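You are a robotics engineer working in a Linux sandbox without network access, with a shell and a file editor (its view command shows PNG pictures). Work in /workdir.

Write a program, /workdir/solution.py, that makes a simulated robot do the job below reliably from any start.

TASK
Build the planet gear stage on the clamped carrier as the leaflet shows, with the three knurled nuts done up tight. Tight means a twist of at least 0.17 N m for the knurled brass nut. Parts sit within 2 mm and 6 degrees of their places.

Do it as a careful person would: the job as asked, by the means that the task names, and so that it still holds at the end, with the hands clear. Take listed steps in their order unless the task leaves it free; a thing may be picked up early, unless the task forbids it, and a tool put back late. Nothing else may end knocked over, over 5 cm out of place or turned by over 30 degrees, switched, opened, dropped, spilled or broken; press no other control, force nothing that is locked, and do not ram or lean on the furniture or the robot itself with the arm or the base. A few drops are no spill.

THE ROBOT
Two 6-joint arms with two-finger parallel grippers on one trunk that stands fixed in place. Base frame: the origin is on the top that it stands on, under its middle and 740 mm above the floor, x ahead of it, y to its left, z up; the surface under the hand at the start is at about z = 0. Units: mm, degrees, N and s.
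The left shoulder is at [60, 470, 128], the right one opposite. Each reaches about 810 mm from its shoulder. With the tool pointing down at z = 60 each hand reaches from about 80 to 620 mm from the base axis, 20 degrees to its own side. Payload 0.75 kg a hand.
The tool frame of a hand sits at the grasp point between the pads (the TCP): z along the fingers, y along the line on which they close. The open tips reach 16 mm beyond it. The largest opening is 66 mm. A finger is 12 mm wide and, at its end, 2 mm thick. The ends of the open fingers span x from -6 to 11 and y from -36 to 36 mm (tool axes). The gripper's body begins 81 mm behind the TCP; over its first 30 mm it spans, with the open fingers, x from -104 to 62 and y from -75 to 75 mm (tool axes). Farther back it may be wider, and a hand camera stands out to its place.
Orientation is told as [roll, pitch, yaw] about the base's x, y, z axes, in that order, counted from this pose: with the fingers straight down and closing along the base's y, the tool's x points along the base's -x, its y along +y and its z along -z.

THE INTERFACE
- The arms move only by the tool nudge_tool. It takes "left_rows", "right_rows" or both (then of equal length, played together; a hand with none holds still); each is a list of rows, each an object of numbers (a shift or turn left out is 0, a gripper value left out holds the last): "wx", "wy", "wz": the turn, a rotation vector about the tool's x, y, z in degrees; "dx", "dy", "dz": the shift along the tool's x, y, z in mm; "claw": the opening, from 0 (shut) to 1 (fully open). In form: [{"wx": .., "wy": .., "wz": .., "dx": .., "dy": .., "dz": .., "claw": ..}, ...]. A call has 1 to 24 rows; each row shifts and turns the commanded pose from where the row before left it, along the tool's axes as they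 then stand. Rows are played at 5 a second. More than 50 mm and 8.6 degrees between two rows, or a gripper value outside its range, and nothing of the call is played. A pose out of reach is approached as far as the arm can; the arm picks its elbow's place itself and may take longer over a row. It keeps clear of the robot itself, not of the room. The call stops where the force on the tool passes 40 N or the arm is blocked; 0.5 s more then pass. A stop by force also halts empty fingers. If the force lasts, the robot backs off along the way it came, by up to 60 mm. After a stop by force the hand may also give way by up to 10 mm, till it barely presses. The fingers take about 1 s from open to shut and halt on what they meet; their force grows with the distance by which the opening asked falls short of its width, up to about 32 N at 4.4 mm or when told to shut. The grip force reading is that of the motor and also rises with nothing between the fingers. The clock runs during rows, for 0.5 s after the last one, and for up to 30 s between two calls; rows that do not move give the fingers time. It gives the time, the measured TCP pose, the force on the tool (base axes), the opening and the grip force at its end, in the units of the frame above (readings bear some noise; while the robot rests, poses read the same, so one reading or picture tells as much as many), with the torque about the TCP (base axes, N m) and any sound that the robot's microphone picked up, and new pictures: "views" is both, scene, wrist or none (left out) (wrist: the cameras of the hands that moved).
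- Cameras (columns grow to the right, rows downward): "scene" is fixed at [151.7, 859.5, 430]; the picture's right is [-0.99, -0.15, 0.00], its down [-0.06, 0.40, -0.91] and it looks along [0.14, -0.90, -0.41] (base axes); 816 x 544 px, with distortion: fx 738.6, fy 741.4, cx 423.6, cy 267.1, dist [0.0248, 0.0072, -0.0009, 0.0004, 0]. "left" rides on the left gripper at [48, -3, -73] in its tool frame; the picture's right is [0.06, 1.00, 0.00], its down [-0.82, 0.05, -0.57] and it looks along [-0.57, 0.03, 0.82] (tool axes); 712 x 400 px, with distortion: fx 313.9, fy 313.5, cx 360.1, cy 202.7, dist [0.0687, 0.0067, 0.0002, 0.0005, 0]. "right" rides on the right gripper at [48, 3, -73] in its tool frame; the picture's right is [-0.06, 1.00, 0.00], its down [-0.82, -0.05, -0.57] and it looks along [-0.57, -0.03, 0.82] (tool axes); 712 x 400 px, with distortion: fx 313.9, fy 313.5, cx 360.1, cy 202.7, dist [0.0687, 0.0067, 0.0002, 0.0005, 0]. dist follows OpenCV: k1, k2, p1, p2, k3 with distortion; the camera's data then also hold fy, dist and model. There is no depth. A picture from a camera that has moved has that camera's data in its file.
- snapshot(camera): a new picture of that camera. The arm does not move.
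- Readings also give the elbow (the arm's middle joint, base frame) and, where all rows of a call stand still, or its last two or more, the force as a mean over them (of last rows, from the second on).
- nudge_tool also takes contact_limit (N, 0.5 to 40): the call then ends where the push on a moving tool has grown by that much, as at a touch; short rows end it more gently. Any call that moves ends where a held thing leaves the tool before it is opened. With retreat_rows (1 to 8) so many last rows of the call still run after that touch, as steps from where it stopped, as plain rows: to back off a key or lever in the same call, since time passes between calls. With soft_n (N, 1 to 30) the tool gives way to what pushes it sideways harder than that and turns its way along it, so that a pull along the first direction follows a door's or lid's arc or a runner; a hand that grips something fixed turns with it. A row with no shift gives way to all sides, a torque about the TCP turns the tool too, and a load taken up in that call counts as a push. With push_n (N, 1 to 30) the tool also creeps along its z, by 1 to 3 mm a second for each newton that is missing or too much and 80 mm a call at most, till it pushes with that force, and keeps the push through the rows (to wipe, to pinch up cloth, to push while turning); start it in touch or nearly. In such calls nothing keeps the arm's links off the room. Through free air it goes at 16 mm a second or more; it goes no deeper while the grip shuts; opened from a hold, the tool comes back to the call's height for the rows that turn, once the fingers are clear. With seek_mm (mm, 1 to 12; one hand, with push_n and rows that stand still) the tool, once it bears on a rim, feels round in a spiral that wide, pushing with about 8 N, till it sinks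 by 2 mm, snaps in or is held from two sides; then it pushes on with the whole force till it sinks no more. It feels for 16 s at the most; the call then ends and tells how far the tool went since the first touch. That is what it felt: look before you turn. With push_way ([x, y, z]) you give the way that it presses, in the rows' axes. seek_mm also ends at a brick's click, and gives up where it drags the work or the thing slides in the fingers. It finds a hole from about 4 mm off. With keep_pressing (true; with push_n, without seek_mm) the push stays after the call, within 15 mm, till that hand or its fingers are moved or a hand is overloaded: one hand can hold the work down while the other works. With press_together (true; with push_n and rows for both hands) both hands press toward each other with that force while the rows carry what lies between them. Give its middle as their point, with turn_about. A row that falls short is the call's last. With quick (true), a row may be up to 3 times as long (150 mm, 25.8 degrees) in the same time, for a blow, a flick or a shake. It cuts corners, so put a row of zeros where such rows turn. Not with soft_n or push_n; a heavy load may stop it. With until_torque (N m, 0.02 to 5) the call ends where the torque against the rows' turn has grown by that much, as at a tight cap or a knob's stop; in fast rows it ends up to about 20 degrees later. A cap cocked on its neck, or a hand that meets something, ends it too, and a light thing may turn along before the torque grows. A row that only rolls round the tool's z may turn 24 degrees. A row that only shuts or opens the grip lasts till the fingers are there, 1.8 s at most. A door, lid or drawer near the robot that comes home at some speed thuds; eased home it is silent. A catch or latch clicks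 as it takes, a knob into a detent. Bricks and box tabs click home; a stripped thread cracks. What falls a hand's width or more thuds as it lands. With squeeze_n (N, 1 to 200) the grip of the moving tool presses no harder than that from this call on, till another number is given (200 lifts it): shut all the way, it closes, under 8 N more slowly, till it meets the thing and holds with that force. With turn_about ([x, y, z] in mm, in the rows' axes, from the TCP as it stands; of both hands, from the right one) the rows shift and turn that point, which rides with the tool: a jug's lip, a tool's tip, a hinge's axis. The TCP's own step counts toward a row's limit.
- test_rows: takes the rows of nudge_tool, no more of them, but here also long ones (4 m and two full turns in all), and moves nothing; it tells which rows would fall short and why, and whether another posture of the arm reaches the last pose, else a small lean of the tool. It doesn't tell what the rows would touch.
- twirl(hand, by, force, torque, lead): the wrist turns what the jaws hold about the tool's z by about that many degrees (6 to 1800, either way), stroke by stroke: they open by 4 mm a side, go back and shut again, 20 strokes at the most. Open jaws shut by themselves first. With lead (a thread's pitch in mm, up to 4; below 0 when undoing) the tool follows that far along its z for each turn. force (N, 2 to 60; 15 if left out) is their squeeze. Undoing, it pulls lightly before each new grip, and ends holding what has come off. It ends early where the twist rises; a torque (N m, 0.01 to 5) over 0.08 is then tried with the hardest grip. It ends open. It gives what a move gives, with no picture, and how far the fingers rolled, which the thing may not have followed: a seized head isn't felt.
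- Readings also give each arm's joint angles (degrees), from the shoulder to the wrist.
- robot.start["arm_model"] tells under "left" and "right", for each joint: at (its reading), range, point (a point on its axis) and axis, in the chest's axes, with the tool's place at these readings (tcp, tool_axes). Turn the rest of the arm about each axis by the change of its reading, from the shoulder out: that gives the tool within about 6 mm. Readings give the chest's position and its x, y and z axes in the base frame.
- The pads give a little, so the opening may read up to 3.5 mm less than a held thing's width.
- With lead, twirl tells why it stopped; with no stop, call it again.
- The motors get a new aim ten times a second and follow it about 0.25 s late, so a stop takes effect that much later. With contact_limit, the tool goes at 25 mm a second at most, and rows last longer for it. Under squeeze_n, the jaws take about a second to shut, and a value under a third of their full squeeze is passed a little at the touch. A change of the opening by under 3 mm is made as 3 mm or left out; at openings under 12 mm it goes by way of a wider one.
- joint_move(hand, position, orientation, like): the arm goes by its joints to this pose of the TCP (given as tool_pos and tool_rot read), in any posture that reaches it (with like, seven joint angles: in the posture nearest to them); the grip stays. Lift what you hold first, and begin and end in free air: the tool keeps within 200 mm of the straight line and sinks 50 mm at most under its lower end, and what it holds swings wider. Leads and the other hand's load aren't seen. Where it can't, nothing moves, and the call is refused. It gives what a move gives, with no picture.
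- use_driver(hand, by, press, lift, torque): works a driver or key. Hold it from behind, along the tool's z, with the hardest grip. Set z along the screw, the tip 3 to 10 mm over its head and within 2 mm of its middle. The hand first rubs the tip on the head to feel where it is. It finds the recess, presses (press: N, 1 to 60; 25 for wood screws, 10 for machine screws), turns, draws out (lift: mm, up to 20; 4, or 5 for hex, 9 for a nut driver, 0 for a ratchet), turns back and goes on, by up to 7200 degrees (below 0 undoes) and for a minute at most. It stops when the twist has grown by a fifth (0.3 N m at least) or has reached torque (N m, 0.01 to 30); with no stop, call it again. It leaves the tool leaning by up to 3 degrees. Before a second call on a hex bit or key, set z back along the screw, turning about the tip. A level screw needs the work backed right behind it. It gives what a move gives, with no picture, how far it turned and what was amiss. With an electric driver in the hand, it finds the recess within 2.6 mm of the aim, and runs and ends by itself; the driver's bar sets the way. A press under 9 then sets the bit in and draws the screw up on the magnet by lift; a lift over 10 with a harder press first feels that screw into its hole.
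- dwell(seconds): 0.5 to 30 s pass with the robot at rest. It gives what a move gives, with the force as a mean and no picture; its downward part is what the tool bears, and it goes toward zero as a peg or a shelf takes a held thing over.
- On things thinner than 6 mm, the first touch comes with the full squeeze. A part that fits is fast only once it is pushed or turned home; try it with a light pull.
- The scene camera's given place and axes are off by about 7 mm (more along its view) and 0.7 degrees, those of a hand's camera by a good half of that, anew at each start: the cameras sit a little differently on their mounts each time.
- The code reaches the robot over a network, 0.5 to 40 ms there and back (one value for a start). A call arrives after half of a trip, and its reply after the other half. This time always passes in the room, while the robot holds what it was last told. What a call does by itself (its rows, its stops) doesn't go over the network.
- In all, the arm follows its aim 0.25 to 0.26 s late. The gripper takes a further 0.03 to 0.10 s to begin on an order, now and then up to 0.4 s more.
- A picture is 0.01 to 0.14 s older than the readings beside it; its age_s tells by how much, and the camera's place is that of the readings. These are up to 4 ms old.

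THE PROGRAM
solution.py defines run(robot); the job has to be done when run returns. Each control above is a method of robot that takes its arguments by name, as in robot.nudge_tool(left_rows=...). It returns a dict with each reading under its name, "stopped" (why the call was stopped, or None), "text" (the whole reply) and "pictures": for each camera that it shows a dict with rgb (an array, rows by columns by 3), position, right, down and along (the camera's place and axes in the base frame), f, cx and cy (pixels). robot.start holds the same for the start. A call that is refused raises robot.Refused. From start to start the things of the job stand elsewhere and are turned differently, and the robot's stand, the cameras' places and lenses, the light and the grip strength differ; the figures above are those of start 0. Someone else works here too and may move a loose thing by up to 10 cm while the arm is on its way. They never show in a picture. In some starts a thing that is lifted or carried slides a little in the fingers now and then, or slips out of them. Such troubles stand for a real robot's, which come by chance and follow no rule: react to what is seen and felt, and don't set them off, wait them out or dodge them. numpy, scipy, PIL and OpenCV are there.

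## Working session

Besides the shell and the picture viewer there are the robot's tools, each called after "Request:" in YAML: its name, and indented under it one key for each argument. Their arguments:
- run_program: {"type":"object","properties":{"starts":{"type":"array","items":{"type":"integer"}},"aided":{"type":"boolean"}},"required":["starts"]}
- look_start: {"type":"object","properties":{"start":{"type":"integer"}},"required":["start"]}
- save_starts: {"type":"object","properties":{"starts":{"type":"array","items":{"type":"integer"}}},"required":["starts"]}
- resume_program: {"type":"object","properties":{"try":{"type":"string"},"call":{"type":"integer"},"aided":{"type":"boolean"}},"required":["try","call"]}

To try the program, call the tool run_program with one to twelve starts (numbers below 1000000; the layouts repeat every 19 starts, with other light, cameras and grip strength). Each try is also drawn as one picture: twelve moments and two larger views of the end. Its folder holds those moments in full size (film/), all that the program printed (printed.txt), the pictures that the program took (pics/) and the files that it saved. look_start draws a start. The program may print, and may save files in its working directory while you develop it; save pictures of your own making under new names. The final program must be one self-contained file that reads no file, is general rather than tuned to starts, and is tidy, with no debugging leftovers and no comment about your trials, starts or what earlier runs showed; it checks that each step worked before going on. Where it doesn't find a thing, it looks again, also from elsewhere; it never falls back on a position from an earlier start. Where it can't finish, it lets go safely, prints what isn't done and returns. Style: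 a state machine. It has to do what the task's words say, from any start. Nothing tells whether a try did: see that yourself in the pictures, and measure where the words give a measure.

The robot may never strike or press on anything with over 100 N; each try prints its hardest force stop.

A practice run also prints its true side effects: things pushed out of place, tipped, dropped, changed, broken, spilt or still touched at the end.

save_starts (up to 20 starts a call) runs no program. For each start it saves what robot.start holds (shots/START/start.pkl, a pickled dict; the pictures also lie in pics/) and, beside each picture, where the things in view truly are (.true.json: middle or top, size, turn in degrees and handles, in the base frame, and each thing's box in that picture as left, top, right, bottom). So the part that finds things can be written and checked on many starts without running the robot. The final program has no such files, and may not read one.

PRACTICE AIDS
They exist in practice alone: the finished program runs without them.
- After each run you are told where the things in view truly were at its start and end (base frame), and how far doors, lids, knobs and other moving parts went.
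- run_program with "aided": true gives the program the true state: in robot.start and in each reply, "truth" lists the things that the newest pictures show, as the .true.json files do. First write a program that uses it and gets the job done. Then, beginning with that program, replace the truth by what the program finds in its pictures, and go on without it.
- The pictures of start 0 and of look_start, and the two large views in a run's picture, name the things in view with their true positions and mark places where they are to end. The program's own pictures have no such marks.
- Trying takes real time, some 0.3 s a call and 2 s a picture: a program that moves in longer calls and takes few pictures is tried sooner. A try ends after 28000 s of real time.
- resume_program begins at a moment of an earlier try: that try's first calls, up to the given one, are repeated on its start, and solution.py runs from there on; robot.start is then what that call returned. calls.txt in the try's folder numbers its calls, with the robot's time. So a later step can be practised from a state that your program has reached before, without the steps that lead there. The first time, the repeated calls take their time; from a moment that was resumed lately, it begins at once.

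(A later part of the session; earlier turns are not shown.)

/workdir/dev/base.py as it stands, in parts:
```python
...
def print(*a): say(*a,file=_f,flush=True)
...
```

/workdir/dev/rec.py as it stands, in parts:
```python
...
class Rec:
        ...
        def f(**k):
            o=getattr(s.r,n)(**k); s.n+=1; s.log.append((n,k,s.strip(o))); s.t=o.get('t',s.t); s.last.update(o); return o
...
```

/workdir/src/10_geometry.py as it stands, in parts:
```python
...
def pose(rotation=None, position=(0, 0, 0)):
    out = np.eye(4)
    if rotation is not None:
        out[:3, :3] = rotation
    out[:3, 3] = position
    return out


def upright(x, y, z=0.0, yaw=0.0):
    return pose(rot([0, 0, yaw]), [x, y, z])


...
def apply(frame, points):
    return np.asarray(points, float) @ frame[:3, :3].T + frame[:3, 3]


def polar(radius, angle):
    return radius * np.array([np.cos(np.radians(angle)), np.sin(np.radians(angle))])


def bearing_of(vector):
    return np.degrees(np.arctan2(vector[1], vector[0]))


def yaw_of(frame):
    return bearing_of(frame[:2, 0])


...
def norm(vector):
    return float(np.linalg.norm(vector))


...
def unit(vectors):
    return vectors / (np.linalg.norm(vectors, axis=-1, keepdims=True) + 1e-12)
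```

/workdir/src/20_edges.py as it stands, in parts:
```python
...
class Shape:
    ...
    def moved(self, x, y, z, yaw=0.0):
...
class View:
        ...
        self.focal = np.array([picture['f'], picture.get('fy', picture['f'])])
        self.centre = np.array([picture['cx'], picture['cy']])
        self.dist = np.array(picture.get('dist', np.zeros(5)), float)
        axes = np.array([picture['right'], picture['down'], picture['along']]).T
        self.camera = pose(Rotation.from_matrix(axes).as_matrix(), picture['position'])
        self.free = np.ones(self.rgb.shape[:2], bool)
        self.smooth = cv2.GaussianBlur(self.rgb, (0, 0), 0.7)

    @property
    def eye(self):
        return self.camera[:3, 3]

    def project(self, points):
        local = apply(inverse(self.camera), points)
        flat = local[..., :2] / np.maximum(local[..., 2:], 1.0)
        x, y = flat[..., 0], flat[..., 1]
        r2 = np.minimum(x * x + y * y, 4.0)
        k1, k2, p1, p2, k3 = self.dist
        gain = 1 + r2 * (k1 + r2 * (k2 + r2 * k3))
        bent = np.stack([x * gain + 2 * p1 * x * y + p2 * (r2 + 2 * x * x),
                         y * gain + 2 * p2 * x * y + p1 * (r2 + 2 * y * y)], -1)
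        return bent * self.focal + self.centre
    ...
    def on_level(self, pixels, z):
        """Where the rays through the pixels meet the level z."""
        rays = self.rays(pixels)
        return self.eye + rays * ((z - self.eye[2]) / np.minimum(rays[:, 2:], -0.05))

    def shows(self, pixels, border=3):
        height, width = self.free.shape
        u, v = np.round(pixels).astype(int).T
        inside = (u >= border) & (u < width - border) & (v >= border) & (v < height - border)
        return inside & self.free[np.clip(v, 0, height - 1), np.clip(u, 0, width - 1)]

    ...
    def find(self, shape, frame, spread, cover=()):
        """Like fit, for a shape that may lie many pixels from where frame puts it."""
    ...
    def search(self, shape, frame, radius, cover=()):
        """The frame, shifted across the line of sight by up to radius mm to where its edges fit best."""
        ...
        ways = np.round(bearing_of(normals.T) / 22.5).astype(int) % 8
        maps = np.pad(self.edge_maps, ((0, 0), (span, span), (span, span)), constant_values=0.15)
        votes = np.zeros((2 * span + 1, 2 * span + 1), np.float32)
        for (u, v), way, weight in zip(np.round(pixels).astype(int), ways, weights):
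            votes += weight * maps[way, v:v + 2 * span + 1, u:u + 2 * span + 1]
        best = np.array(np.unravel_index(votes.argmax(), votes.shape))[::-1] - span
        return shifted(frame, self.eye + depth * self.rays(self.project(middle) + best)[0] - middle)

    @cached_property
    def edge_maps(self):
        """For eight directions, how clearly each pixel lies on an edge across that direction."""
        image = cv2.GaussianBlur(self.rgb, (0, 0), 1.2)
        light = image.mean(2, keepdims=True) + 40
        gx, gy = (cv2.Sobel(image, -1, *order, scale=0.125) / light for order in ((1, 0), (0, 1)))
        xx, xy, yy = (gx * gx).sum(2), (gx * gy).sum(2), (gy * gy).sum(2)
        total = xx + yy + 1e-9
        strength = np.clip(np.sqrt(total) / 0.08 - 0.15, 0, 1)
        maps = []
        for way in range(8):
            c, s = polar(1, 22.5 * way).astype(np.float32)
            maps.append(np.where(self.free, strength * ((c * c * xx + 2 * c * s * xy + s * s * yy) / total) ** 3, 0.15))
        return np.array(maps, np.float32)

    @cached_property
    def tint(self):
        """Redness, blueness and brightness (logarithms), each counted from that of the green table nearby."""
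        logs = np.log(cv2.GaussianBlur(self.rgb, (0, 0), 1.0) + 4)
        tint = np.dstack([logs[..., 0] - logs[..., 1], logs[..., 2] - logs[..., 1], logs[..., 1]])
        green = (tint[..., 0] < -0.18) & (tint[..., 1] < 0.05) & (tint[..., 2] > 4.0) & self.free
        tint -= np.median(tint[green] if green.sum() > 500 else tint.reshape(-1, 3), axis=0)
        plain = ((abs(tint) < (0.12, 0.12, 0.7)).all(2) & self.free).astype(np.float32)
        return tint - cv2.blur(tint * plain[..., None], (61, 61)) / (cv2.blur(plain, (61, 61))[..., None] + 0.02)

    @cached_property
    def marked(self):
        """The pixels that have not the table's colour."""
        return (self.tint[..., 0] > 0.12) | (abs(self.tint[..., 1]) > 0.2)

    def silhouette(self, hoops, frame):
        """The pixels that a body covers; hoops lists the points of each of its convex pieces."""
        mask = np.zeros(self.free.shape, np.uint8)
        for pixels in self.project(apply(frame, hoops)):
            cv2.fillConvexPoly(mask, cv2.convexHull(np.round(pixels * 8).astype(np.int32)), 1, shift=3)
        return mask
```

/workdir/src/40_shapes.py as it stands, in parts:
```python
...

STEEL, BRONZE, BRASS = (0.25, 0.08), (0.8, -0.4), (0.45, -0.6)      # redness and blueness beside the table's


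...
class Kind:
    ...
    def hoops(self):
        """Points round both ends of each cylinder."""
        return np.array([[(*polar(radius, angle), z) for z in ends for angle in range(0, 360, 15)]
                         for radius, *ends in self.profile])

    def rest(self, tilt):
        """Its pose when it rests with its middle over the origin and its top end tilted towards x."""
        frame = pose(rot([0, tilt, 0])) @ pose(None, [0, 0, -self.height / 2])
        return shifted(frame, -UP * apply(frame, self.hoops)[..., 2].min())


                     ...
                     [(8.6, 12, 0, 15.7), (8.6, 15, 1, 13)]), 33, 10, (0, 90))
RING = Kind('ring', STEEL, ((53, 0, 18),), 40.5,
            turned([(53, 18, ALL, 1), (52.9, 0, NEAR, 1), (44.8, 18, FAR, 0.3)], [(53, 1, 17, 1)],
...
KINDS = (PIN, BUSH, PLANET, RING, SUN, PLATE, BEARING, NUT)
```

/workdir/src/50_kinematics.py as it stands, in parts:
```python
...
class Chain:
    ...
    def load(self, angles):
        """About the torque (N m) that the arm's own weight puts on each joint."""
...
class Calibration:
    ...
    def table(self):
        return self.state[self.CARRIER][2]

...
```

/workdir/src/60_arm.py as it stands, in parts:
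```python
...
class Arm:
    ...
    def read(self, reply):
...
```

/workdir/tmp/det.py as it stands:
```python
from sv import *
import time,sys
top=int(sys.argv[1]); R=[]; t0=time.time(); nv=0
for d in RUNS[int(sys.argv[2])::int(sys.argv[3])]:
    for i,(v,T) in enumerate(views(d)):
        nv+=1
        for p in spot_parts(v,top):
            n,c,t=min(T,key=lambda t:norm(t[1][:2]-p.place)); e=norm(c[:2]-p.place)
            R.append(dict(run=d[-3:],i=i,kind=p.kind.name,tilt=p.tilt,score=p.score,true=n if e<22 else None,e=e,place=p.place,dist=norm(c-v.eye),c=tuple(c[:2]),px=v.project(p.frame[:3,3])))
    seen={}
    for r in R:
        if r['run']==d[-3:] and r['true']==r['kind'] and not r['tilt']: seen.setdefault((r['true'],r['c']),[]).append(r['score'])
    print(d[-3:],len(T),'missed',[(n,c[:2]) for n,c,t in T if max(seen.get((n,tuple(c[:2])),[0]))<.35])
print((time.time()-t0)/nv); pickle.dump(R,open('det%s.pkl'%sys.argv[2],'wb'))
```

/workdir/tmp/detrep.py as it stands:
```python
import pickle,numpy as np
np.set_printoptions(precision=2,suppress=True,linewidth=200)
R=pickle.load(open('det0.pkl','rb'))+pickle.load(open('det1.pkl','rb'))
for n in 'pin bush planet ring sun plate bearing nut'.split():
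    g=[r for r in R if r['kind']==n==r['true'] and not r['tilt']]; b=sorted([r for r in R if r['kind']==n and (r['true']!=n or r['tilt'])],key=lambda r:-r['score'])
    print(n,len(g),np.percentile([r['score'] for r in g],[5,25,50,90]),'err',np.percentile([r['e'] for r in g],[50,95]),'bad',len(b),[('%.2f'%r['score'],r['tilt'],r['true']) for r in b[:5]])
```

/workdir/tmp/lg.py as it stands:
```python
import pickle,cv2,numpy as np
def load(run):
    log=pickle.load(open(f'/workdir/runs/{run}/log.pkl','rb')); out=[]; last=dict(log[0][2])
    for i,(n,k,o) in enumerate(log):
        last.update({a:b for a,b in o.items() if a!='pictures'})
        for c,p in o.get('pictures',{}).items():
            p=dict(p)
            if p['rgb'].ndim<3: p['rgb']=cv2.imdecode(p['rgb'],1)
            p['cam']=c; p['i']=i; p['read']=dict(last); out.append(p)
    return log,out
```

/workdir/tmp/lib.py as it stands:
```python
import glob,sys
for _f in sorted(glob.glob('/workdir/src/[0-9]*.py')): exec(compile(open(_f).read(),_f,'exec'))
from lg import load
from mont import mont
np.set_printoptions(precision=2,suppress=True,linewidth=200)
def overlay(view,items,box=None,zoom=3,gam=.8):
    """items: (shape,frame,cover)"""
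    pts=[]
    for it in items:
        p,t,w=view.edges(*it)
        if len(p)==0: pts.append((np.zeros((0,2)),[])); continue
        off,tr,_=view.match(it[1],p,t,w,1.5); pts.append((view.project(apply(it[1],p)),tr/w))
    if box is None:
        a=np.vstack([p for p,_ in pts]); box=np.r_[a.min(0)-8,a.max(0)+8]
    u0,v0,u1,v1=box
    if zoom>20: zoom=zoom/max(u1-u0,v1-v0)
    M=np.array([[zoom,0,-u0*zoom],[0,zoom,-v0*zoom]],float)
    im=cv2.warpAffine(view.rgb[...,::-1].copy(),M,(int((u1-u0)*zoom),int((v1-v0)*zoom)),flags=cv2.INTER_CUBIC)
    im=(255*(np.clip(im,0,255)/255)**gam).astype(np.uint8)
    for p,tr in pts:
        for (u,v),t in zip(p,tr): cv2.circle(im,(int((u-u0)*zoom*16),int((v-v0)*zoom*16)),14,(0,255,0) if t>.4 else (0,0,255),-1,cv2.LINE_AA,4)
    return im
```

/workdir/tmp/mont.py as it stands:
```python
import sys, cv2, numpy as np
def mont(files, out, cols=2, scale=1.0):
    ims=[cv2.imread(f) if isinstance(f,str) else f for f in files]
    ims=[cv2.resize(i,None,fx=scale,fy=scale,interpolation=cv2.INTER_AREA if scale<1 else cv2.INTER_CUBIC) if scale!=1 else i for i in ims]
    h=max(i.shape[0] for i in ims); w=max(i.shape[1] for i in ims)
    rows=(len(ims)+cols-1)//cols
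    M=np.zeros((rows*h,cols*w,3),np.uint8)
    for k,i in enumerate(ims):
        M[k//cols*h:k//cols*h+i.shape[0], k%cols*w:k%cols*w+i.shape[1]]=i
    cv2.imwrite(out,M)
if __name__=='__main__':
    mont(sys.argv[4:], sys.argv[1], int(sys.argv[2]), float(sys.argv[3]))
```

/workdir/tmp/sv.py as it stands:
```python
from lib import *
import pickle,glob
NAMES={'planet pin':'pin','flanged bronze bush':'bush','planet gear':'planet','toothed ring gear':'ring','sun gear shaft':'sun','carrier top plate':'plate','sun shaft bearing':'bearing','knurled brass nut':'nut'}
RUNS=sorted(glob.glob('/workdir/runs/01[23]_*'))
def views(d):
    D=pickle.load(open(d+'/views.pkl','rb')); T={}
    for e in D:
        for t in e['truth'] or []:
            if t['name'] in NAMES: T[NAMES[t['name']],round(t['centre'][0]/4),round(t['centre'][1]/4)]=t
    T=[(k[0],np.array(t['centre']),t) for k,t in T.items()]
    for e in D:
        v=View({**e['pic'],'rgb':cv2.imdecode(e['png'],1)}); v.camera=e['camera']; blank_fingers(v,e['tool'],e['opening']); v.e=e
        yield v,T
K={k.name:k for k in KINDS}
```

View /workdir/start0/pics/000_scene.png

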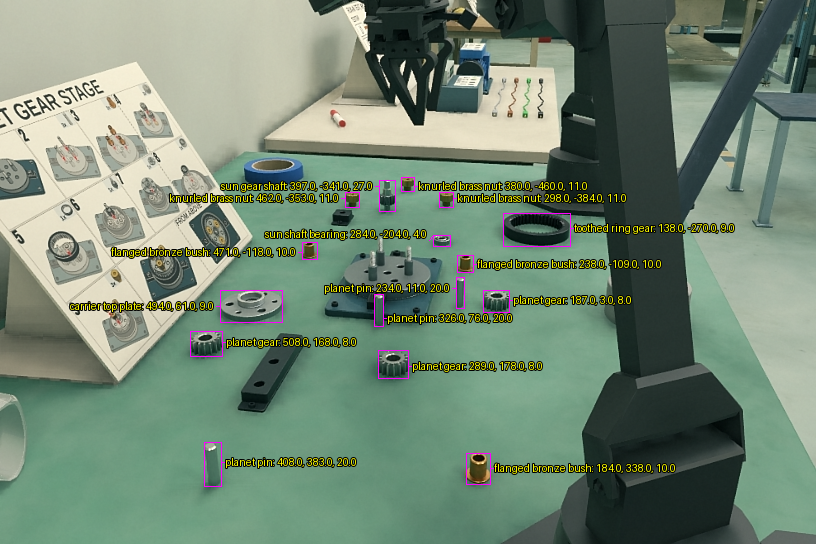

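```bash
cd /workdir/tmp; sed -i 's/np.percentile(\[r\[.score.\] for r in g\],/np.percentile([r["score"] for r in g] or [0],/; s/np.percentile(\[r\[.e.\] for r in g\],/np.percentile([r["e"] for r in g] or [0],/' detrep.py; python detrep.py
cat > t3.py <<'E'
from sv import *
ims=[]
for d in RUNS:
    n=0
    for i,(v,T) in enumerate(views(d)):
        for nm,c,t in T:
            if nm=='ring':
                px=v.project(c)
                if v.shows(px[None],45)[0] and n<1 and i>3:
                    n+=1
                    u,w=px.astype(int); s=np.s_[max(w-60,0):w+60,max(u-60,0):u+60]
                    a=(255*(v.rgb[s][...,::-1]/255)**.7).astype(np.uint8); m=np.dstack([v.marked[s]*255]*3).astype(np.uint8)
                    P=v.project(np.array([[*(c[:2]+polar(49,x)),18] for x in range(0,360,20)])).astype(int)
                    print(d[-3:],np.median(v.tint[P[:,1],P[:,0]],0))
                    ims+=[a,m]
mont(ims,'a.png',6,1.5)
E
rm -f a.png; python t3.py
```

```text
pin 138 [0.41 0.55 0.63 0.72] err [ 4.97 12.09] bad 98 [('0.73', 0, 'sun'), ('0.70', 0, 'sun'), ('0.68', 0, None), ('0.66', 0, None), ('0.66', 0, 'sun')]
bush 143 [0.43 0.52 0.56 0.69] err [ 4.19 11.38] bad 0 []
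planet 147 [0.68 0.75 0.78 0.83] err [ 3.98 10.87] bad 60 [('0.57', 0, None), ('0.55', 0, None), ('0.54', 0, 'sun'), ('0.44', 0, None), ('0.44', 0, None)]
ring 0 [0. 0. 0. 0.] err [0. 0.] bad 46 [('0.38', 0, None), ('0.37', 0, None), ('0.34', 0, None), ('0.32', 0, None), ('0.30', 0, None)]
sun 23 [0.52 0.62 0.67 0.72] err [5.12 8.52] bad 22 [('0.50', 0, None), ('0.49', 0, None), ('0.48', 0, None), ('0.47', 0, None), ('0.40', 0, None)]
plate 27 [0.27 0.36 0.48 0.84] err [ 5.45 16.8 ] bad 42 [('0.56', 0, None), ('0.43', 0, None), ('0.43', 0, None), ('0.42', 0, None), ('0.42', 0, None)]
bearing 47 [0.35 0.62 0.76 0.91] err [5.43 9.75] bad 79 [('0.60', 0, None), ('0.59', 0, None), ('0.55', 0, 'sun'), ('0.53', 0, 'bush'), ('0.52', 0, None)]
nut 126 [0.61 0.7  0.74 0.8 ] err [4.14 9.36] bad 0 []
t96 [ 0.03  0.04 -0.27]
t97 [ 0.02  0.15 -0.7 ]
100 [ 0.05  0.11 -0.66]
102 [ 0.06  0.14 -0.72]
106 [ 0.13  0.13 -0.32]
108 [ 0.02  0.13 -0.73]
110 [ 0.02  0.1  -0.64]
112 [ 0.03  0.12 -0.43]
113 [ 0.02  0.07 -0.45]
t98 [ 0.01  0.04 -0.68]
```

View /workdir/tmp/a.png

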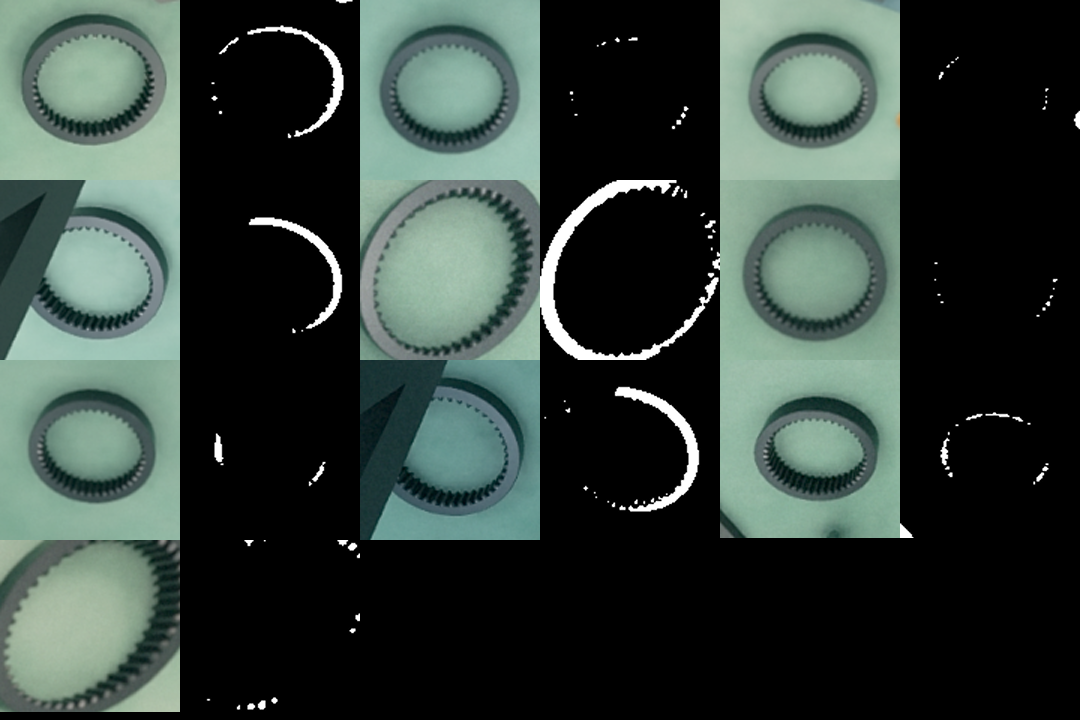

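```bash
cd /workdir; python - <<'E'
import re
p='src/20_edges.py'; s=open(p).read()
a=s.index("    @cached_property\n    def tint"); b=s.index("    def silhouette")
s=s[:a]+'''    @cached_property
    def tint(self):
        """Redness, blueness and brightness (logarithms), each counted from that of the green table nearby."""
        logs = np.log(cv2.GaussianBlur(self.rgb, (0, 0), 1.0) + 4)
        tint = np.dstack([logs[..., 0] - logs[..., 1], logs[..., 2] - logs[..., 1], logs[..., 1]])
        green = (tint[..., 0] < -0.18) & (tint[..., 1] < 0.05) & (tint[..., 2] > 4.0) & self.free
        tint -= np.median(tint[green] if green.sum() > 500 else tint.reshape(-1, 3), axis=0)
        rough = cv2.morphologyEx(tint[..., 2], cv2.MORPH_GRADIENT, np.ones((11, 11))) > 0.2
        plain = ((abs(tint) < (0.12, 0.12, 0.8)).all(2) & ~rough & self.free).astype(np.float32)
        return tint - cv2.blur(tint * plain[..., None], (61, 61)) / (cv2.blur(plain, (61, 61))[..., None] + 0.005)

    @cached_property
    def coloured(self):
        """The pixels that have not the table's colour."""
        return (self.tint[..., 0] > 0.12) | (abs(self.tint[..., 1]) > 0.2)

    @cached_property
    def marked(self):
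        """The pixels that don't show the table."""
        return self.coloured | (abs(self.tint[..., 2]) > 0.3)

'''+s[b:]
open(p,'w').write(s)
E
cd tmp; cat > t3.py <<'E'
from sv import *
import sys
ims=[]
for nm0 in sys.argv[1:]:
  for d in RUNS[::2] if len(sys.argv)>2 else RUNS:
    n=0
    for i,(v,T) in enumerate(views(d)):
        for nm,c,t in T:
            if nm==nm0:
                px=v.project(c)
                if v.shows(px[None],45)[0] and n<1 and i>3:
                    n+=1; r=int(max(K[nm].radius,K[nm].height/2)*1.6*314/norm(c-v.eye))+6
                    u,w=px.astype(int); s=np.s_[max(w-r,0):w+r,max(u-r,0):u+r]
                    a=(255*(v.rgb[s][...,::-1]/255)**.7).astype(np.uint8); m=np.dstack([v.marked[s]*255,v.coloured[s]*255,v.coloured[s]*255]).astype(np.uint8)
                    ims+=[cv2.resize(x,(110,110),interpolation=cv2.INTER_NEAREST) for x in (a,m)]
mont(ims,'a.png',10,1)
E
rm -f a.png; python t3.py ring sun plate pin planet bearing nut bush
```

```text
(no output)
```

View /workdir/tmp/a.png

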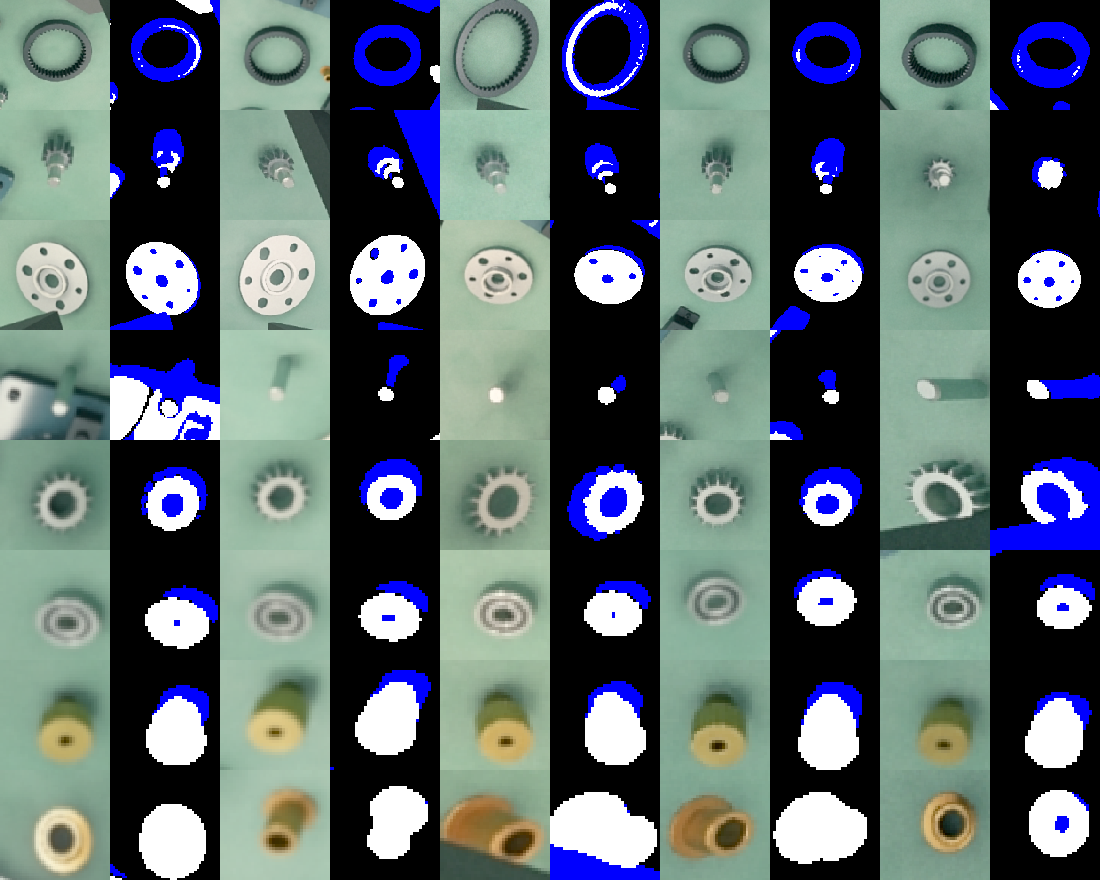

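```bash
cd /workdir; python - <<'E'
p='src/20_edges.py'; s=open(p).read()
a=s.index("    @cached_property\n    def coloured")
s=s[:a]+'''    @cached_property
    def warm(self):
        """The pixels that are redder than the table, as bare metal is."""
        return self.tint[..., 0] > 0.12

    @cached_property
    def marked(self):
        """The pixels that don't show the table."""
        return self.warm | (abs(self.tint[..., 1]) > 0.2) | (abs(self.tint[..., 2]) > 0.3)


def filled(pieces, size):
    """The mask of an outline, given by the pixels of each of its convex pieces."""
    mask = np.zeros(size, np.uint8)
    for pixels in pieces:
        cv2.fillConvexPoly(mask, cv2.convexHull(np.round(pixels * 8).astype(np.int32)), 1, shift=3)
    return mask > 0


def grown(mask, pixels):
    disc = cv2.getStructuringElement(cv2.MORPH_ELLIPSE, (2 * pixels + 1, 2 * pixels + 1))
    return cv2.dilate(mask.astype(np.uint8), disc) > 0


'''
open(p,'w').write(s)
p='src/40_shapes.py'; s=open(p).read()
s=s.replace('''STEEL, BRONZE, BRASS = (0.25, 0.08), (0.8, -0.4), (0.45, -0.6)      # redness and blueness beside the table's
''','''def hoop(radius, z):
    return [(*polar(radius, angle), z) for angle in range(0, 360, 15)]


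# redness, blueness and brightness of each metal's warmest spots, counted from the table's
STEEL, DARK_STEEL, BRONZE, BRASS = (0.28, 0.12, 0.15), (0.12, 0.14, -0.45), (0.8, -0.4, -0.2), (0.5, -0.5, 0.0)
''')
s=s.replace('''np.array([[(*polar(radius, angle), z) for z in ends for angle in range(0, 360, 15)]
                         for radius, *ends in self.profile])''','''np.array([hoop(radius, z0) + hoop(radius, z1) for radius, z0, z1 in self.profile])''')
s=s.replace("RING = Kind('ring', STEEL","RING = Kind('ring', DARK_STEEL")
open(p,'w').write(s)
E
cat > src/45_spotting.py <<'E'
# ---------------------------------------------------------------- spotting loose parts

@dataclass(eq=False)
class Part:
    """A loose part; heading is where its top end points if it lies, else its turn."""

    kind: Kind
    tilt: float
    place: np.ndarray
    heading: float = 0.0
    score: float = 0.0

    @property
    def frame(self):
        return upright(*self.place, 0, self.heading) @ self.kind.rest(self.tilt)

    @property
    def middle(self):
        return self.frame @ pose(None, [0, 0, self.kind.height / 2])

    @property
    def shape(self):
        """Its edges about its middle."""
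        return (self.kind.outline if self.tilt else self.kind.shape).moved(0, 0, -self.kind.height / 2)

    @property
    def lying(self):
        return self.tilt % 180 != 0

    def pieces(self, view):
        return view.project(apply(self.frame, self.kind.hoops))


def patches(view, mask):
    """The middle and the area of each patch of a mask, and the way along which it stretches on the table."""
    mask = cv2.morphologyEx((mask & view.free).astype(np.uint8), cv2.MORPH_CLOSE, np.ones((3, 3)))
    for contour in cv2.findContours(mask, cv2.RETR_CCOMP, cv2.CHAIN_APPROX_NONE)[0]:
        if cv2.contourArea(contour, oriented=True) < -8:
            moments = cv2.moments(contour)
            along = np.linalg.eigh(np.cov(view.on_level(contour[:, 0], 10)[:, :2].T))[1][:, 1]
            yield np.array([moments['m10'], moments['m01']]) / moments['m00'], moments['m00'], bearing_of(along)


def guesses(view, toppled):
    """Parts that could make the patches of the view, roughly placed; those of a toppled kind may lie any way."""
    for mask in (view.marked, view.warm):
        for pixel, area, along in patches(view, mask):
            distance = norm(view.on_level(pixel, 10)[0] - view.eye)
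            area *= (distance / view.focal[0]) ** 2
            for kind in KINDS if distance < 600 else ():
                if not 0.4 * kind.width ** 2 < area < 12 * kind.radius * max(kind.radius, kind.height / 1.5):
                    continue
                for tilt in kind.tilts if kind in toppled else (0,):
                    face = mask is view.warm and not tilt and kind.colour is STEEL
                    level = kind.height if face else Part(kind, tilt, np.zeros(2)).middle[2, 3]
                    for turn in range(0, 180 if kind.reversible else 360, 30) if tilt % 180 else (-along,):
                        yield Part(kind, tilt, view.on_level(pixel, level)[0, :2], along + turn)


def agreement(view, part):
    """How well the colours bear out a part: it fills its outline, and the table shows round it."""
    pieces, scale = part.pieces(view), view.focal[0] / norm(part.frame[:3, 3] - view.eye)
    near, far = 1 + 2.5 * scale, 3 + 7 * scale
    corner = np.maximum(pieces.min((0, 1)) - far, 0).astype(int)
    window = tuple(slice(first, max(int(last), 0)) for first, last in zip(corner, pieces.max((0, 1)) + far))[::-1]
    free, tint, marked = view.free[window], view.tint[window], view.marked[window]
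    if not free.any():
        return 0.0
    body = filled(pieces - corner, free.shape)
    ends = view.project(apply(part.frame, [hoop(part.kind.bore, z) for z in (0, part.kind.height)])) - corner
    body &= ~(filled(ends[:1], free.shape) & filled(ends[1:], free.shape))
    apart = cv2.distanceTransform((~body).astype(np.uint8), cv2.DIST_L2, 3)
    inside, halo = body & free, (apart > near) & (apart < far) & free
    if inside.sum() < 12 or halo.sum() < 12:
        return 0.0
    warmest = tint[inside][np.argsort(-tint[inside][:, 0])[:inside.sum() // 8]]
    off_colour = norm((np.median(warmest, axis=0) - part.kind.colour) / (0.5, 0.5, 1.2))
    full = (marked | (tint[..., 2] < -0.15))[inside].mean()
    shown = view.shows(pieces.reshape(-1, 2)).mean()
    return full * (1 - marked[halo].mean()) ** 1.5 * np.exp(-off_colour ** 2) * min(shown / 0.7, 1)


def settle(view, part, leeway):
    """Shifts and turns the part on the table to where its edges fit the picture, and scores it."""
    frame, spread = part.middle, [leeway, leeway, 2, 1, 1, 15 if part.lying else 3]
    starts = [view.search(part.shape, frame, 1.5 * leeway)]
    if part.kind.period:
        frame = view.fit(part.kind.outline.moved(0, 0, -part.kind.height / 2), frame, spread).pose
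        starts = [frame @ upright(0, 0, 0, turn) for turn in np.arange(0, part.kind.period, 10)]
    fit = max((view.fit(part.shape, start, spread, reaches=(3, 2, 2)) for start in starts), key=lambda fit: fit.score)
    part.place = view.on_level(view.project(fit.pose[:3, 3]), part.middle[2, 3])[0, :2]
    part.heading = bearing_of(fit.pose[:2, 2]) if part.lying else yaw_of(fit.pose) * bool(part.kind.period)
    part.score = np.sqrt(fit.score) * agreement(view, part)


def overlap(a, b):
    return norm(a.place - b.place) < 0.8 * (a.kind.radius + b.kind.radius) + 8


def spot_parts(view, toppled=()):
    """The loose parts that the view shows."""
    tried, found = [], []
    for score, part in sorted(((agreement(view, part), part) for part in guesses(view, toppled)), key=lambda g: -g[0]):
        rivals = [other for other in tried if overlap(part, other)]
        alike = sum(other.kind is part.kind and other.tilt == part.tilt for other in rivals)
        if score > 0.15 and alike < 2 + part.lying and all(other.score < score + 0.3 for other in rivals):
            settle(view, part, 4)
            tried.append(part)
    for part in sorted(tried, key=lambda part: -part.score):
        if part.score > 0.3 and not any(overlap(part, other) for other in found):
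            found.append(part)
    return found


E
python - <<'E'
p='/workdir/src/40_shapes.py'; s=open(p).read()
s=s.replace('''    @cached_property
    def outline''','''    @property
    def reversible(self):
        return len(self.profile) == 1

    @cached_property
    def outline''')
open(p,'w').write(s)
E
cd tmp; sed -i 's/spot_parts(v,top)/spot_parts(v,KINDS*top)/' det.py; (python det.py 0 0 2 & python det.py 0 1 2; wait); python detrep.py
```

```text
t96 16 missed []
100 16 missed []
106 16 missed [('bush', array([565.,  37.]))]
110 16 missed []
113 16 missed []
1.6873375975757563
t97 16 missed []
102 16 missed []
108 16 missed []
112 16 missed []
t98 16 missed [('bush', array([526.,  -8.])), ('bush', array([ 92., 138.]))]
1.7010934309128227
pin 148 [0.42 0.56 0.64 0.74] err [ 5.22 12.09] bad 12 [('0.56', 0, 'planet'), ('0.54', 0, None), ('0.43', 0, None), ('0.43', 0, None), ('0.38', 0, None)]
bush 150 [0.31 0.37 0.45 0.62] err [ 4.08 11.46] bad 0 []
planet 187 [0.53 0.69 0.76 0.84] err [ 4.18 11.1 ] bad 14 [('0.39', 0, None), ('0.37', 0, None), ('0.36', 0, 'sun'), ('0.36', 0, 'sun'), ('0.36', 0, 'sun')]
ring 24 [0.39 0.61 0.71 0.81] err [4.5  8.05] bad 0 []
sun 43 [0.39 0.55 0.61 0.72] err [ 4.4  12.94] bad 16 [('0.56', 0, 'planet'), ('0.40', 0, None), ('0.38', 0, None), ('0.35', 0, None), ('0.33', 0, None)]
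plate 45 [0.31 0.43 0.53 0.85] err [ 6.9 18.4] bad 1 [('0.31', 0, None)]
bearing 63 [0.41 0.6  0.72 0.88] err [ 5.43 11.74] bad 9 [('0.39', 0, 'sun'), ('0.38', 0, 'nut'), ('0.35', 0, None), ('0.34', 0, None), ('0.33', 0, 'sun')]
nut 156 [0.48 0.66 0.73 0.8 ] err [3.92 8.87] bad 0 []
```

```bash
cd /workdir/tmp; cat > t4.py <<'E'
from sv import *
import inspect
src=open('/workdir/src/45_spotting.py').read()
a=src.index('def agreement'); b=src.index('def settle')
import lib
exec(src[a:b].replace('def agreement','def parts_of').replace("    return full *","    return [*np.median(warmest,axis=0),full,marked[halo].mean(),shown]\n    return full *"),lib.__dict__)
R={}; ims=[]
for d in RUNS:
    for i,(v,T) in enumerate(views(d)):
        if i%2: continue
        for nm,c,t in T:
            p=Part(K[nm],0,c[:2].astype(float))
            if norm(c-v.eye)>560 or not v.shows(p.pieces(v).reshape(-1,2)).all(): continue
            p.heading=t['yaw']+30
            sh=p.shape; f=v.find(sh,p.middle,np.diag(np.square([5,5,2,1,1,3.])))
            p.place=v.on_level(v.project(f.pose[:3,3]),p.middle[2,3])[0,:2]
            o=lib.parts_of(v,p)
            if o: R.setdefault(nm,[]).append(o+[f.score])
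for n,r in R.items(): print(n,len(r)); print(np.percentile(r,[10,50,90],axis=0))
E
python t4.py
```

```text
pin 82
[[0.21 0.06 0.02 0.8  0.   1.   0.41]
 [0.26 0.09 0.14 0.89 0.03 1.   0.6 ]
 [0.32 0.12 0.43 0.94 0.31 1.   0.7 ]]
bush 85
[[ 0.56 -0.76 -0.88  0.99  0.    1.    0.48]
 [ 0.65 -0.68 -0.69  1.    0.    1.    0.59]
 [ 0.75 -0.56 -0.43  1.    0.04  1.    0.74]]
planet 80
[[ 0.22  0.08 -0.07  0.88  0.    1.    0.54]
 [ 0.28  0.1   0.09  0.92  0.02  1.    0.77]
 [ 0.31  0.12  0.38  0.96  0.08  1.    0.85]]
nut 76
[[ 0.37 -0.56 -0.24  0.99  0.    1.    0.58]
 [ 0.45 -0.5  -0.13  1.    0.05  1.    0.69]
 [ 0.51 -0.4   0.15  1.    0.1   1.    0.77]]
sun 21
[[ 0.15  0.06 -0.12  0.9   0.    1.    0.45]
 [ 0.19  0.08 -0.02  0.94  0.05  1.    0.61]
 [ 0.26  0.11  0.1   0.97  0.11  1.    0.66]]
bearing 33
[[ 0.19  0.07 -0.2   0.84  0.    1.    0.46]
 [ 0.25  0.1  -0.14  0.94  0.    1.    0.58]
 [ 0.27  0.11  0.02  0.99  0.01  1.    0.84]]
plate 17
[[0.24 0.08 0.02 0.98 0.   1.   0.5 ]
 [0.28 0.11 0.11 0.99 0.   1.   0.54]
 [0.32 0.12 0.31 1.   0.02 1.   0.58]]
ring 6
[[ 0.06  0.12 -0.84  0.99  0.01  1.    0.62]
 [ 0.09  0.13 -0.77  1.    0.02  1.    0.75]
 [ 0.15  0.16 -0.47  1.    0.04  1.    0.81]]
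```

```bash
cd /workdir; sed -i 's/^STEEL, DARK_STEEL, BRONZE, BRASS = .*/STEEL, DARK_STEEL, BRONZE, BRASS = (0.25, 0.09, 0.1), (0.1, 0.13, -0.65), (0.65, -0.68, -0.55), (0.45, -0.5, -0.1)/' src/40_shapes.py; cd tmp; (python det.py 0 0 2 & python det.py 0 1 2; wait); python detrep.py
cat > detshow.py <<'E'
from sv import *
R=pickle.load(open('det0.pkl','rb'))+pickle.load(open('det1.pkl','rb'))
B=sorted([r for r in R if r['true']!=r['kind'] or r['tilt'] or r['e']>13],key=lambda r:-r['score'])[:40]; ims=[]
for d in RUNS:
    for i,(v,T) in enumerate(views(d)):
        for r in B:
            if r['run']==d[-3:] and r['i']==i:
                p=Part(K[r['kind']],r['tilt'],r['place'],r.get('heading',0)); u,w=v.project(p.middle[:3,3]); h=max(p.kind.radius,25)*1.7*314/norm(p.frame[:3,3]-v.eye)
                im=overlay(v,[(p.shape,p.middle)],(u-h,w-h,u+h,w+h),130); cv2.putText(im,'%s %.2f %d'%(r['kind'],r['score'],r['tilt']),(2,12),0,.4,(0,255,255)); ims.append(im)
mont(ims,'a.png',8,1)
E
rm -f a.png; python detshow.py
```

```text
t97 16 missed []
102 16 missed []
108 16 missed []
112 16 missed []
t98 16 missed []
1.628773903628008
t96 16 missed []
100 16 missed []
106 16 missed []
110 16 missed []
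113 16 missed []
1.688597808190442
pin 152 [0.39 0.55 0.64 0.74] err [ 5.29 12.2 ] bad 17 [('0.56', 0, 'planet'), ('0.54', 0, None), ('0.44', 0, None), ('0.43', 0, None), ('0.39', 0, None)]
bush 182 [0.42 0.65 0.7  0.81] err [ 4.2 11.5] bad 0 []
planet 186 [0.54 0.69 0.76 0.84] err [ 4.15 11.12] bad 18 [('0.40', 0, None), ('0.40', 0, 'sun'), ('0.40', 0, None), ('0.39', 0, 'sun'), ('0.39', 0, 'sun')]
ring 24 [0.39 0.64 0.73 0.85] err [4.5  8.05] bad 0 []
sun 45 [0.37 0.55 0.63 0.72] err [ 4.59 16.46] bad 20 [('0.56', 0, 'planet'), ('0.39', 0, None), ('0.36', 0, None), ('0.35', 0, None), ('0.35', 0, None)]
plate 44 [0.32 0.44 0.53 0.83] err [ 6.85 17.24] bad 2 [('0.31', 0, None), ('0.30', 0, None)]
bearing 63 [0.41 0.61 0.74 0.88] err [ 5.43 11.74] bad 11 [('0.43', 0, 'planet'), ('0.39', 0, 'nut'), ('0.39', 0, 'sun'), ('0.37', 0, 'sun'), ('0.34', 0, None)]
nut 156 [0.49 0.67 0.75 0.8 ] err [3.92 8.87] bad 1 [('0.36', 0, 'bush')]
```

View /workdir/tmp/a.png

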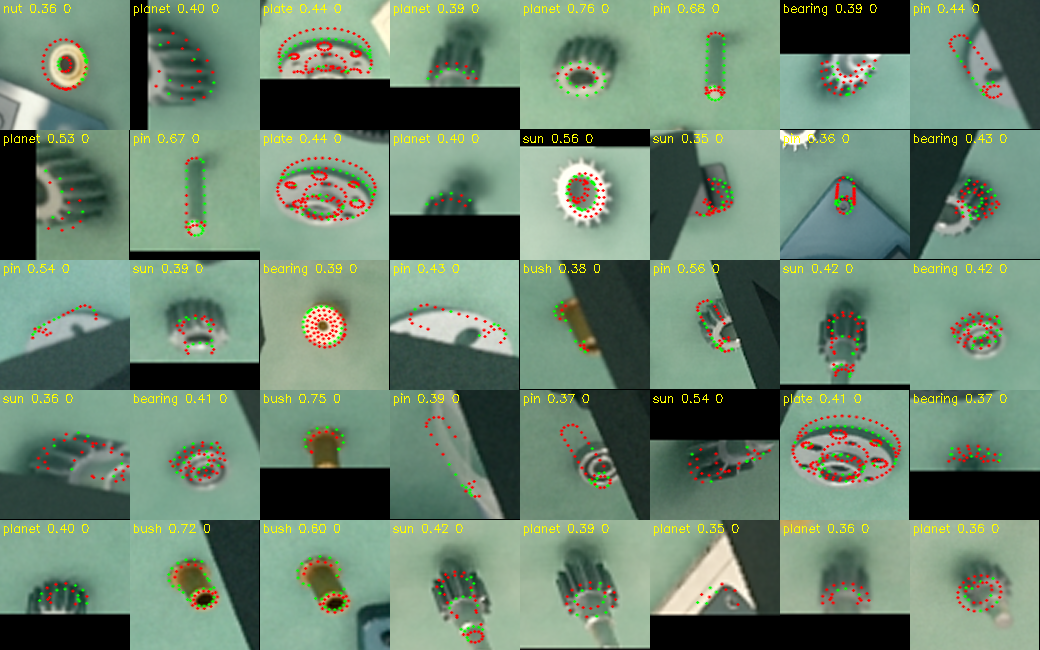

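```bash
cd /workdir; python - <<'E'
p='src/45_spotting.py'; s=open(p).read()
s=s.replace('''    shown = view.shows(pieces.reshape(-1, 2)).mean()
    return full * (1 - marked[halo].mean()) ** 1.5 * np.exp(-off_colour ** 2) * min(shown / 0.7, 1)
''','''    return full * (1 - marked[halo].mean()) ** 1.5 * np.exp(-off_colour ** 2)
''')
s=s.replace('''    def pieces(self, view):
        return view.project(apply(self.frame, self.kind.hoops))
''','''    def pieces(self, view):
        return view.project(apply(self.frame, self.kind.hoops))

    def shown(self, view):
        """How much of it, and of a margin round it, lies in the clear part of the view."""
        pixels = self.pieces(view).reshape(-1, 2)
        return view.shows(pixels + 4 * unit(pixels - pixels.mean(0))).mean()
''')
s=s.replace('''    frame, spread = part.middle, [leeway, leeway, 2, 1, 1, 15 if part.lying else 3]
    starts = [view.search(part.shape, frame, 1.5 * leeway)]
    if part.kind.period:
        frame = view.fit(part.kind.outline.moved(0, 0, -part.kind.height / 2), frame, spread).pose
        starts = [frame @ upright(0, 0, 0, turn) for turn in np.arange(0, part.kind.period, 10)]
    fit = max((view.fit(part.shape, start, spread, reaches=(3, 2, 2)) for start in starts), key=lambda fit: fit.score)
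''','''    shape, spread = part.shape, [leeway, leeway, 2, 1, 1, 15 if part.lying else 3]
    starts = [view.search(shape, part.middle @ upright(0, 0, 0, turn), 1.5 * leeway)
              for turn in np.arange(0, part.kind.period or 1, 10)]
    fit = max((view.fit(shape, start, spread, reaches=(3, 2, 2)) for start in starts), key=lambda fit: fit.score)
''')
s=s.replace('''        if score > 0.15 and alike < 2 + part.lying and all(other.score < score + 0.3 for other in rivals):
            settle(view, part, 4)
''','''        if score > 0.15 and alike < 2 + part.lying and all(other.score < score + 0.2 for other in rivals):
            settle(view, part, 5)
''')
s=s.replace('''        if part.score > 0.3 and not any(overlap(part, other) for other in found):
            found.append(part)
    return found
''','''        if part.score > 0.3 and not any(overlap(part, other) for other in found):
            found.append(part)
    return [part for part in found if part.shown(view) > (0.7 if part.kind.radius > 30 else 0.95)]
''')
open(p,'w').write(s)
E
cd tmp; sed -i "s/place=p.place,/place=p.place,heading=p.heading,/" det.py; (python det.py 0 0 2 & python det.py 0 1 2; wait); python detrep.py; python - <<'E'
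import json,glob
seen={}
for s in range(19):
    for f in glob.glob(f'/workdir/shots/{s}/pics/*.true.json'):
        for t in json.load(open(f))['things']:
            seen.setdefault(t['name'],{})[s]=(t['centre'],t['size'],t['yaw'])
for n,d in seen.items():
    if 'planet' in n or 'nut' in n or 'bush' in n: continue
    print(n,len(d),list(d.values())[:2])
E
```

```text
t97 16 missed []
102 16 missed []
108 16 missed []
112 16 missed []
t98 16 missed []
1.753698532734442
t96 16 missed []
100 16 missed []
106 16 missed []
110 16 missed []
113 16 missed []
1.8023624354546224
pin 127 [0.46 0.57 0.65 0.74] err [ 4.73 11.96] bad 7 [('0.39', 0, 'bearing'), ('0.36', 0, None), ('0.35', 0, None), ('0.32', 0, None), ('0.32', 0, None)]
bush 144 [0.57 0.66 0.7  0.82] err [ 4.12 10.65] bad 0 []
planet 137 [0.59 0.7  0.77 0.84] err [ 4.09 10.74] bad 4 [('0.43', 0, 'bearing'), ('0.43', 0, 'bearing'), ('0.40', 0, 'bearing'), ('0.40', 0, 'sun')]
ring 21 [0.49 0.69 0.74 0.86] err [4.13 8.14] bad 0 []
sun 34 [0.54 0.59 0.64 0.73] err [3.92 7.88] bad 6 [('0.56', 0, 'planet'), ('0.33', 0, None), ('0.31', 0, None), ('0.31', 0, None), ('0.30', 0, None)]
plate 41 [0.69 0.74 0.79 0.84] err [3.74 8.99] bad 1 [('0.30', 0, None)]
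bearing 49 [0.4  0.63 0.74 0.88] err [ 5.64 11.72] bad 1 [('0.39', 0, 'nut')]
nut 127 [0.56 0.69 0.76 0.8 ] err [3.85 8.72] bad 1 [('0.36', 0, 'bush')]
toothed ring gear 19 [([138.0, -270.0, 9.0], [106.0, 106.0, 18.0], -43.0), ([21.0, -291.0, 9.0], [106.0, 106.0, 18.0], -152.0)]
sun gear shaft 19 [([397.0, -341.0, 27.0], [27.0, 27.0, 54.0], -100.0), ([57.0, -175.0, 27.0], [27.0, 27.0, 54.0], -80.0)]
carrier top plate 19 [([494.0, 61.0, 9.0], [76.0, 76.0, 17.0], -73.0), ([274.0, -462.0, 9.0], [76.0, 76.0, 17.0], -171.0)]
sun shaft bearing 17 [([284.0, -204.0, 4.0], [26.0, 26.0, 8.0], 136.0), ([392.0, -76.0, 4.0], [26.0, 26.0, 8.0], 46.0)]
safety goggles 1 [([455.0, 425.0, 37.0], [164.0, 159.0, 76.0], -105.0)]
leaflet 7 [([589.0, 54.0, 133.0], [420.0, 193.0, 265.0], -85.0), ([649.0, 48.0, 133.0], [420.0, 193.0, 265.0], -90.0)]
```

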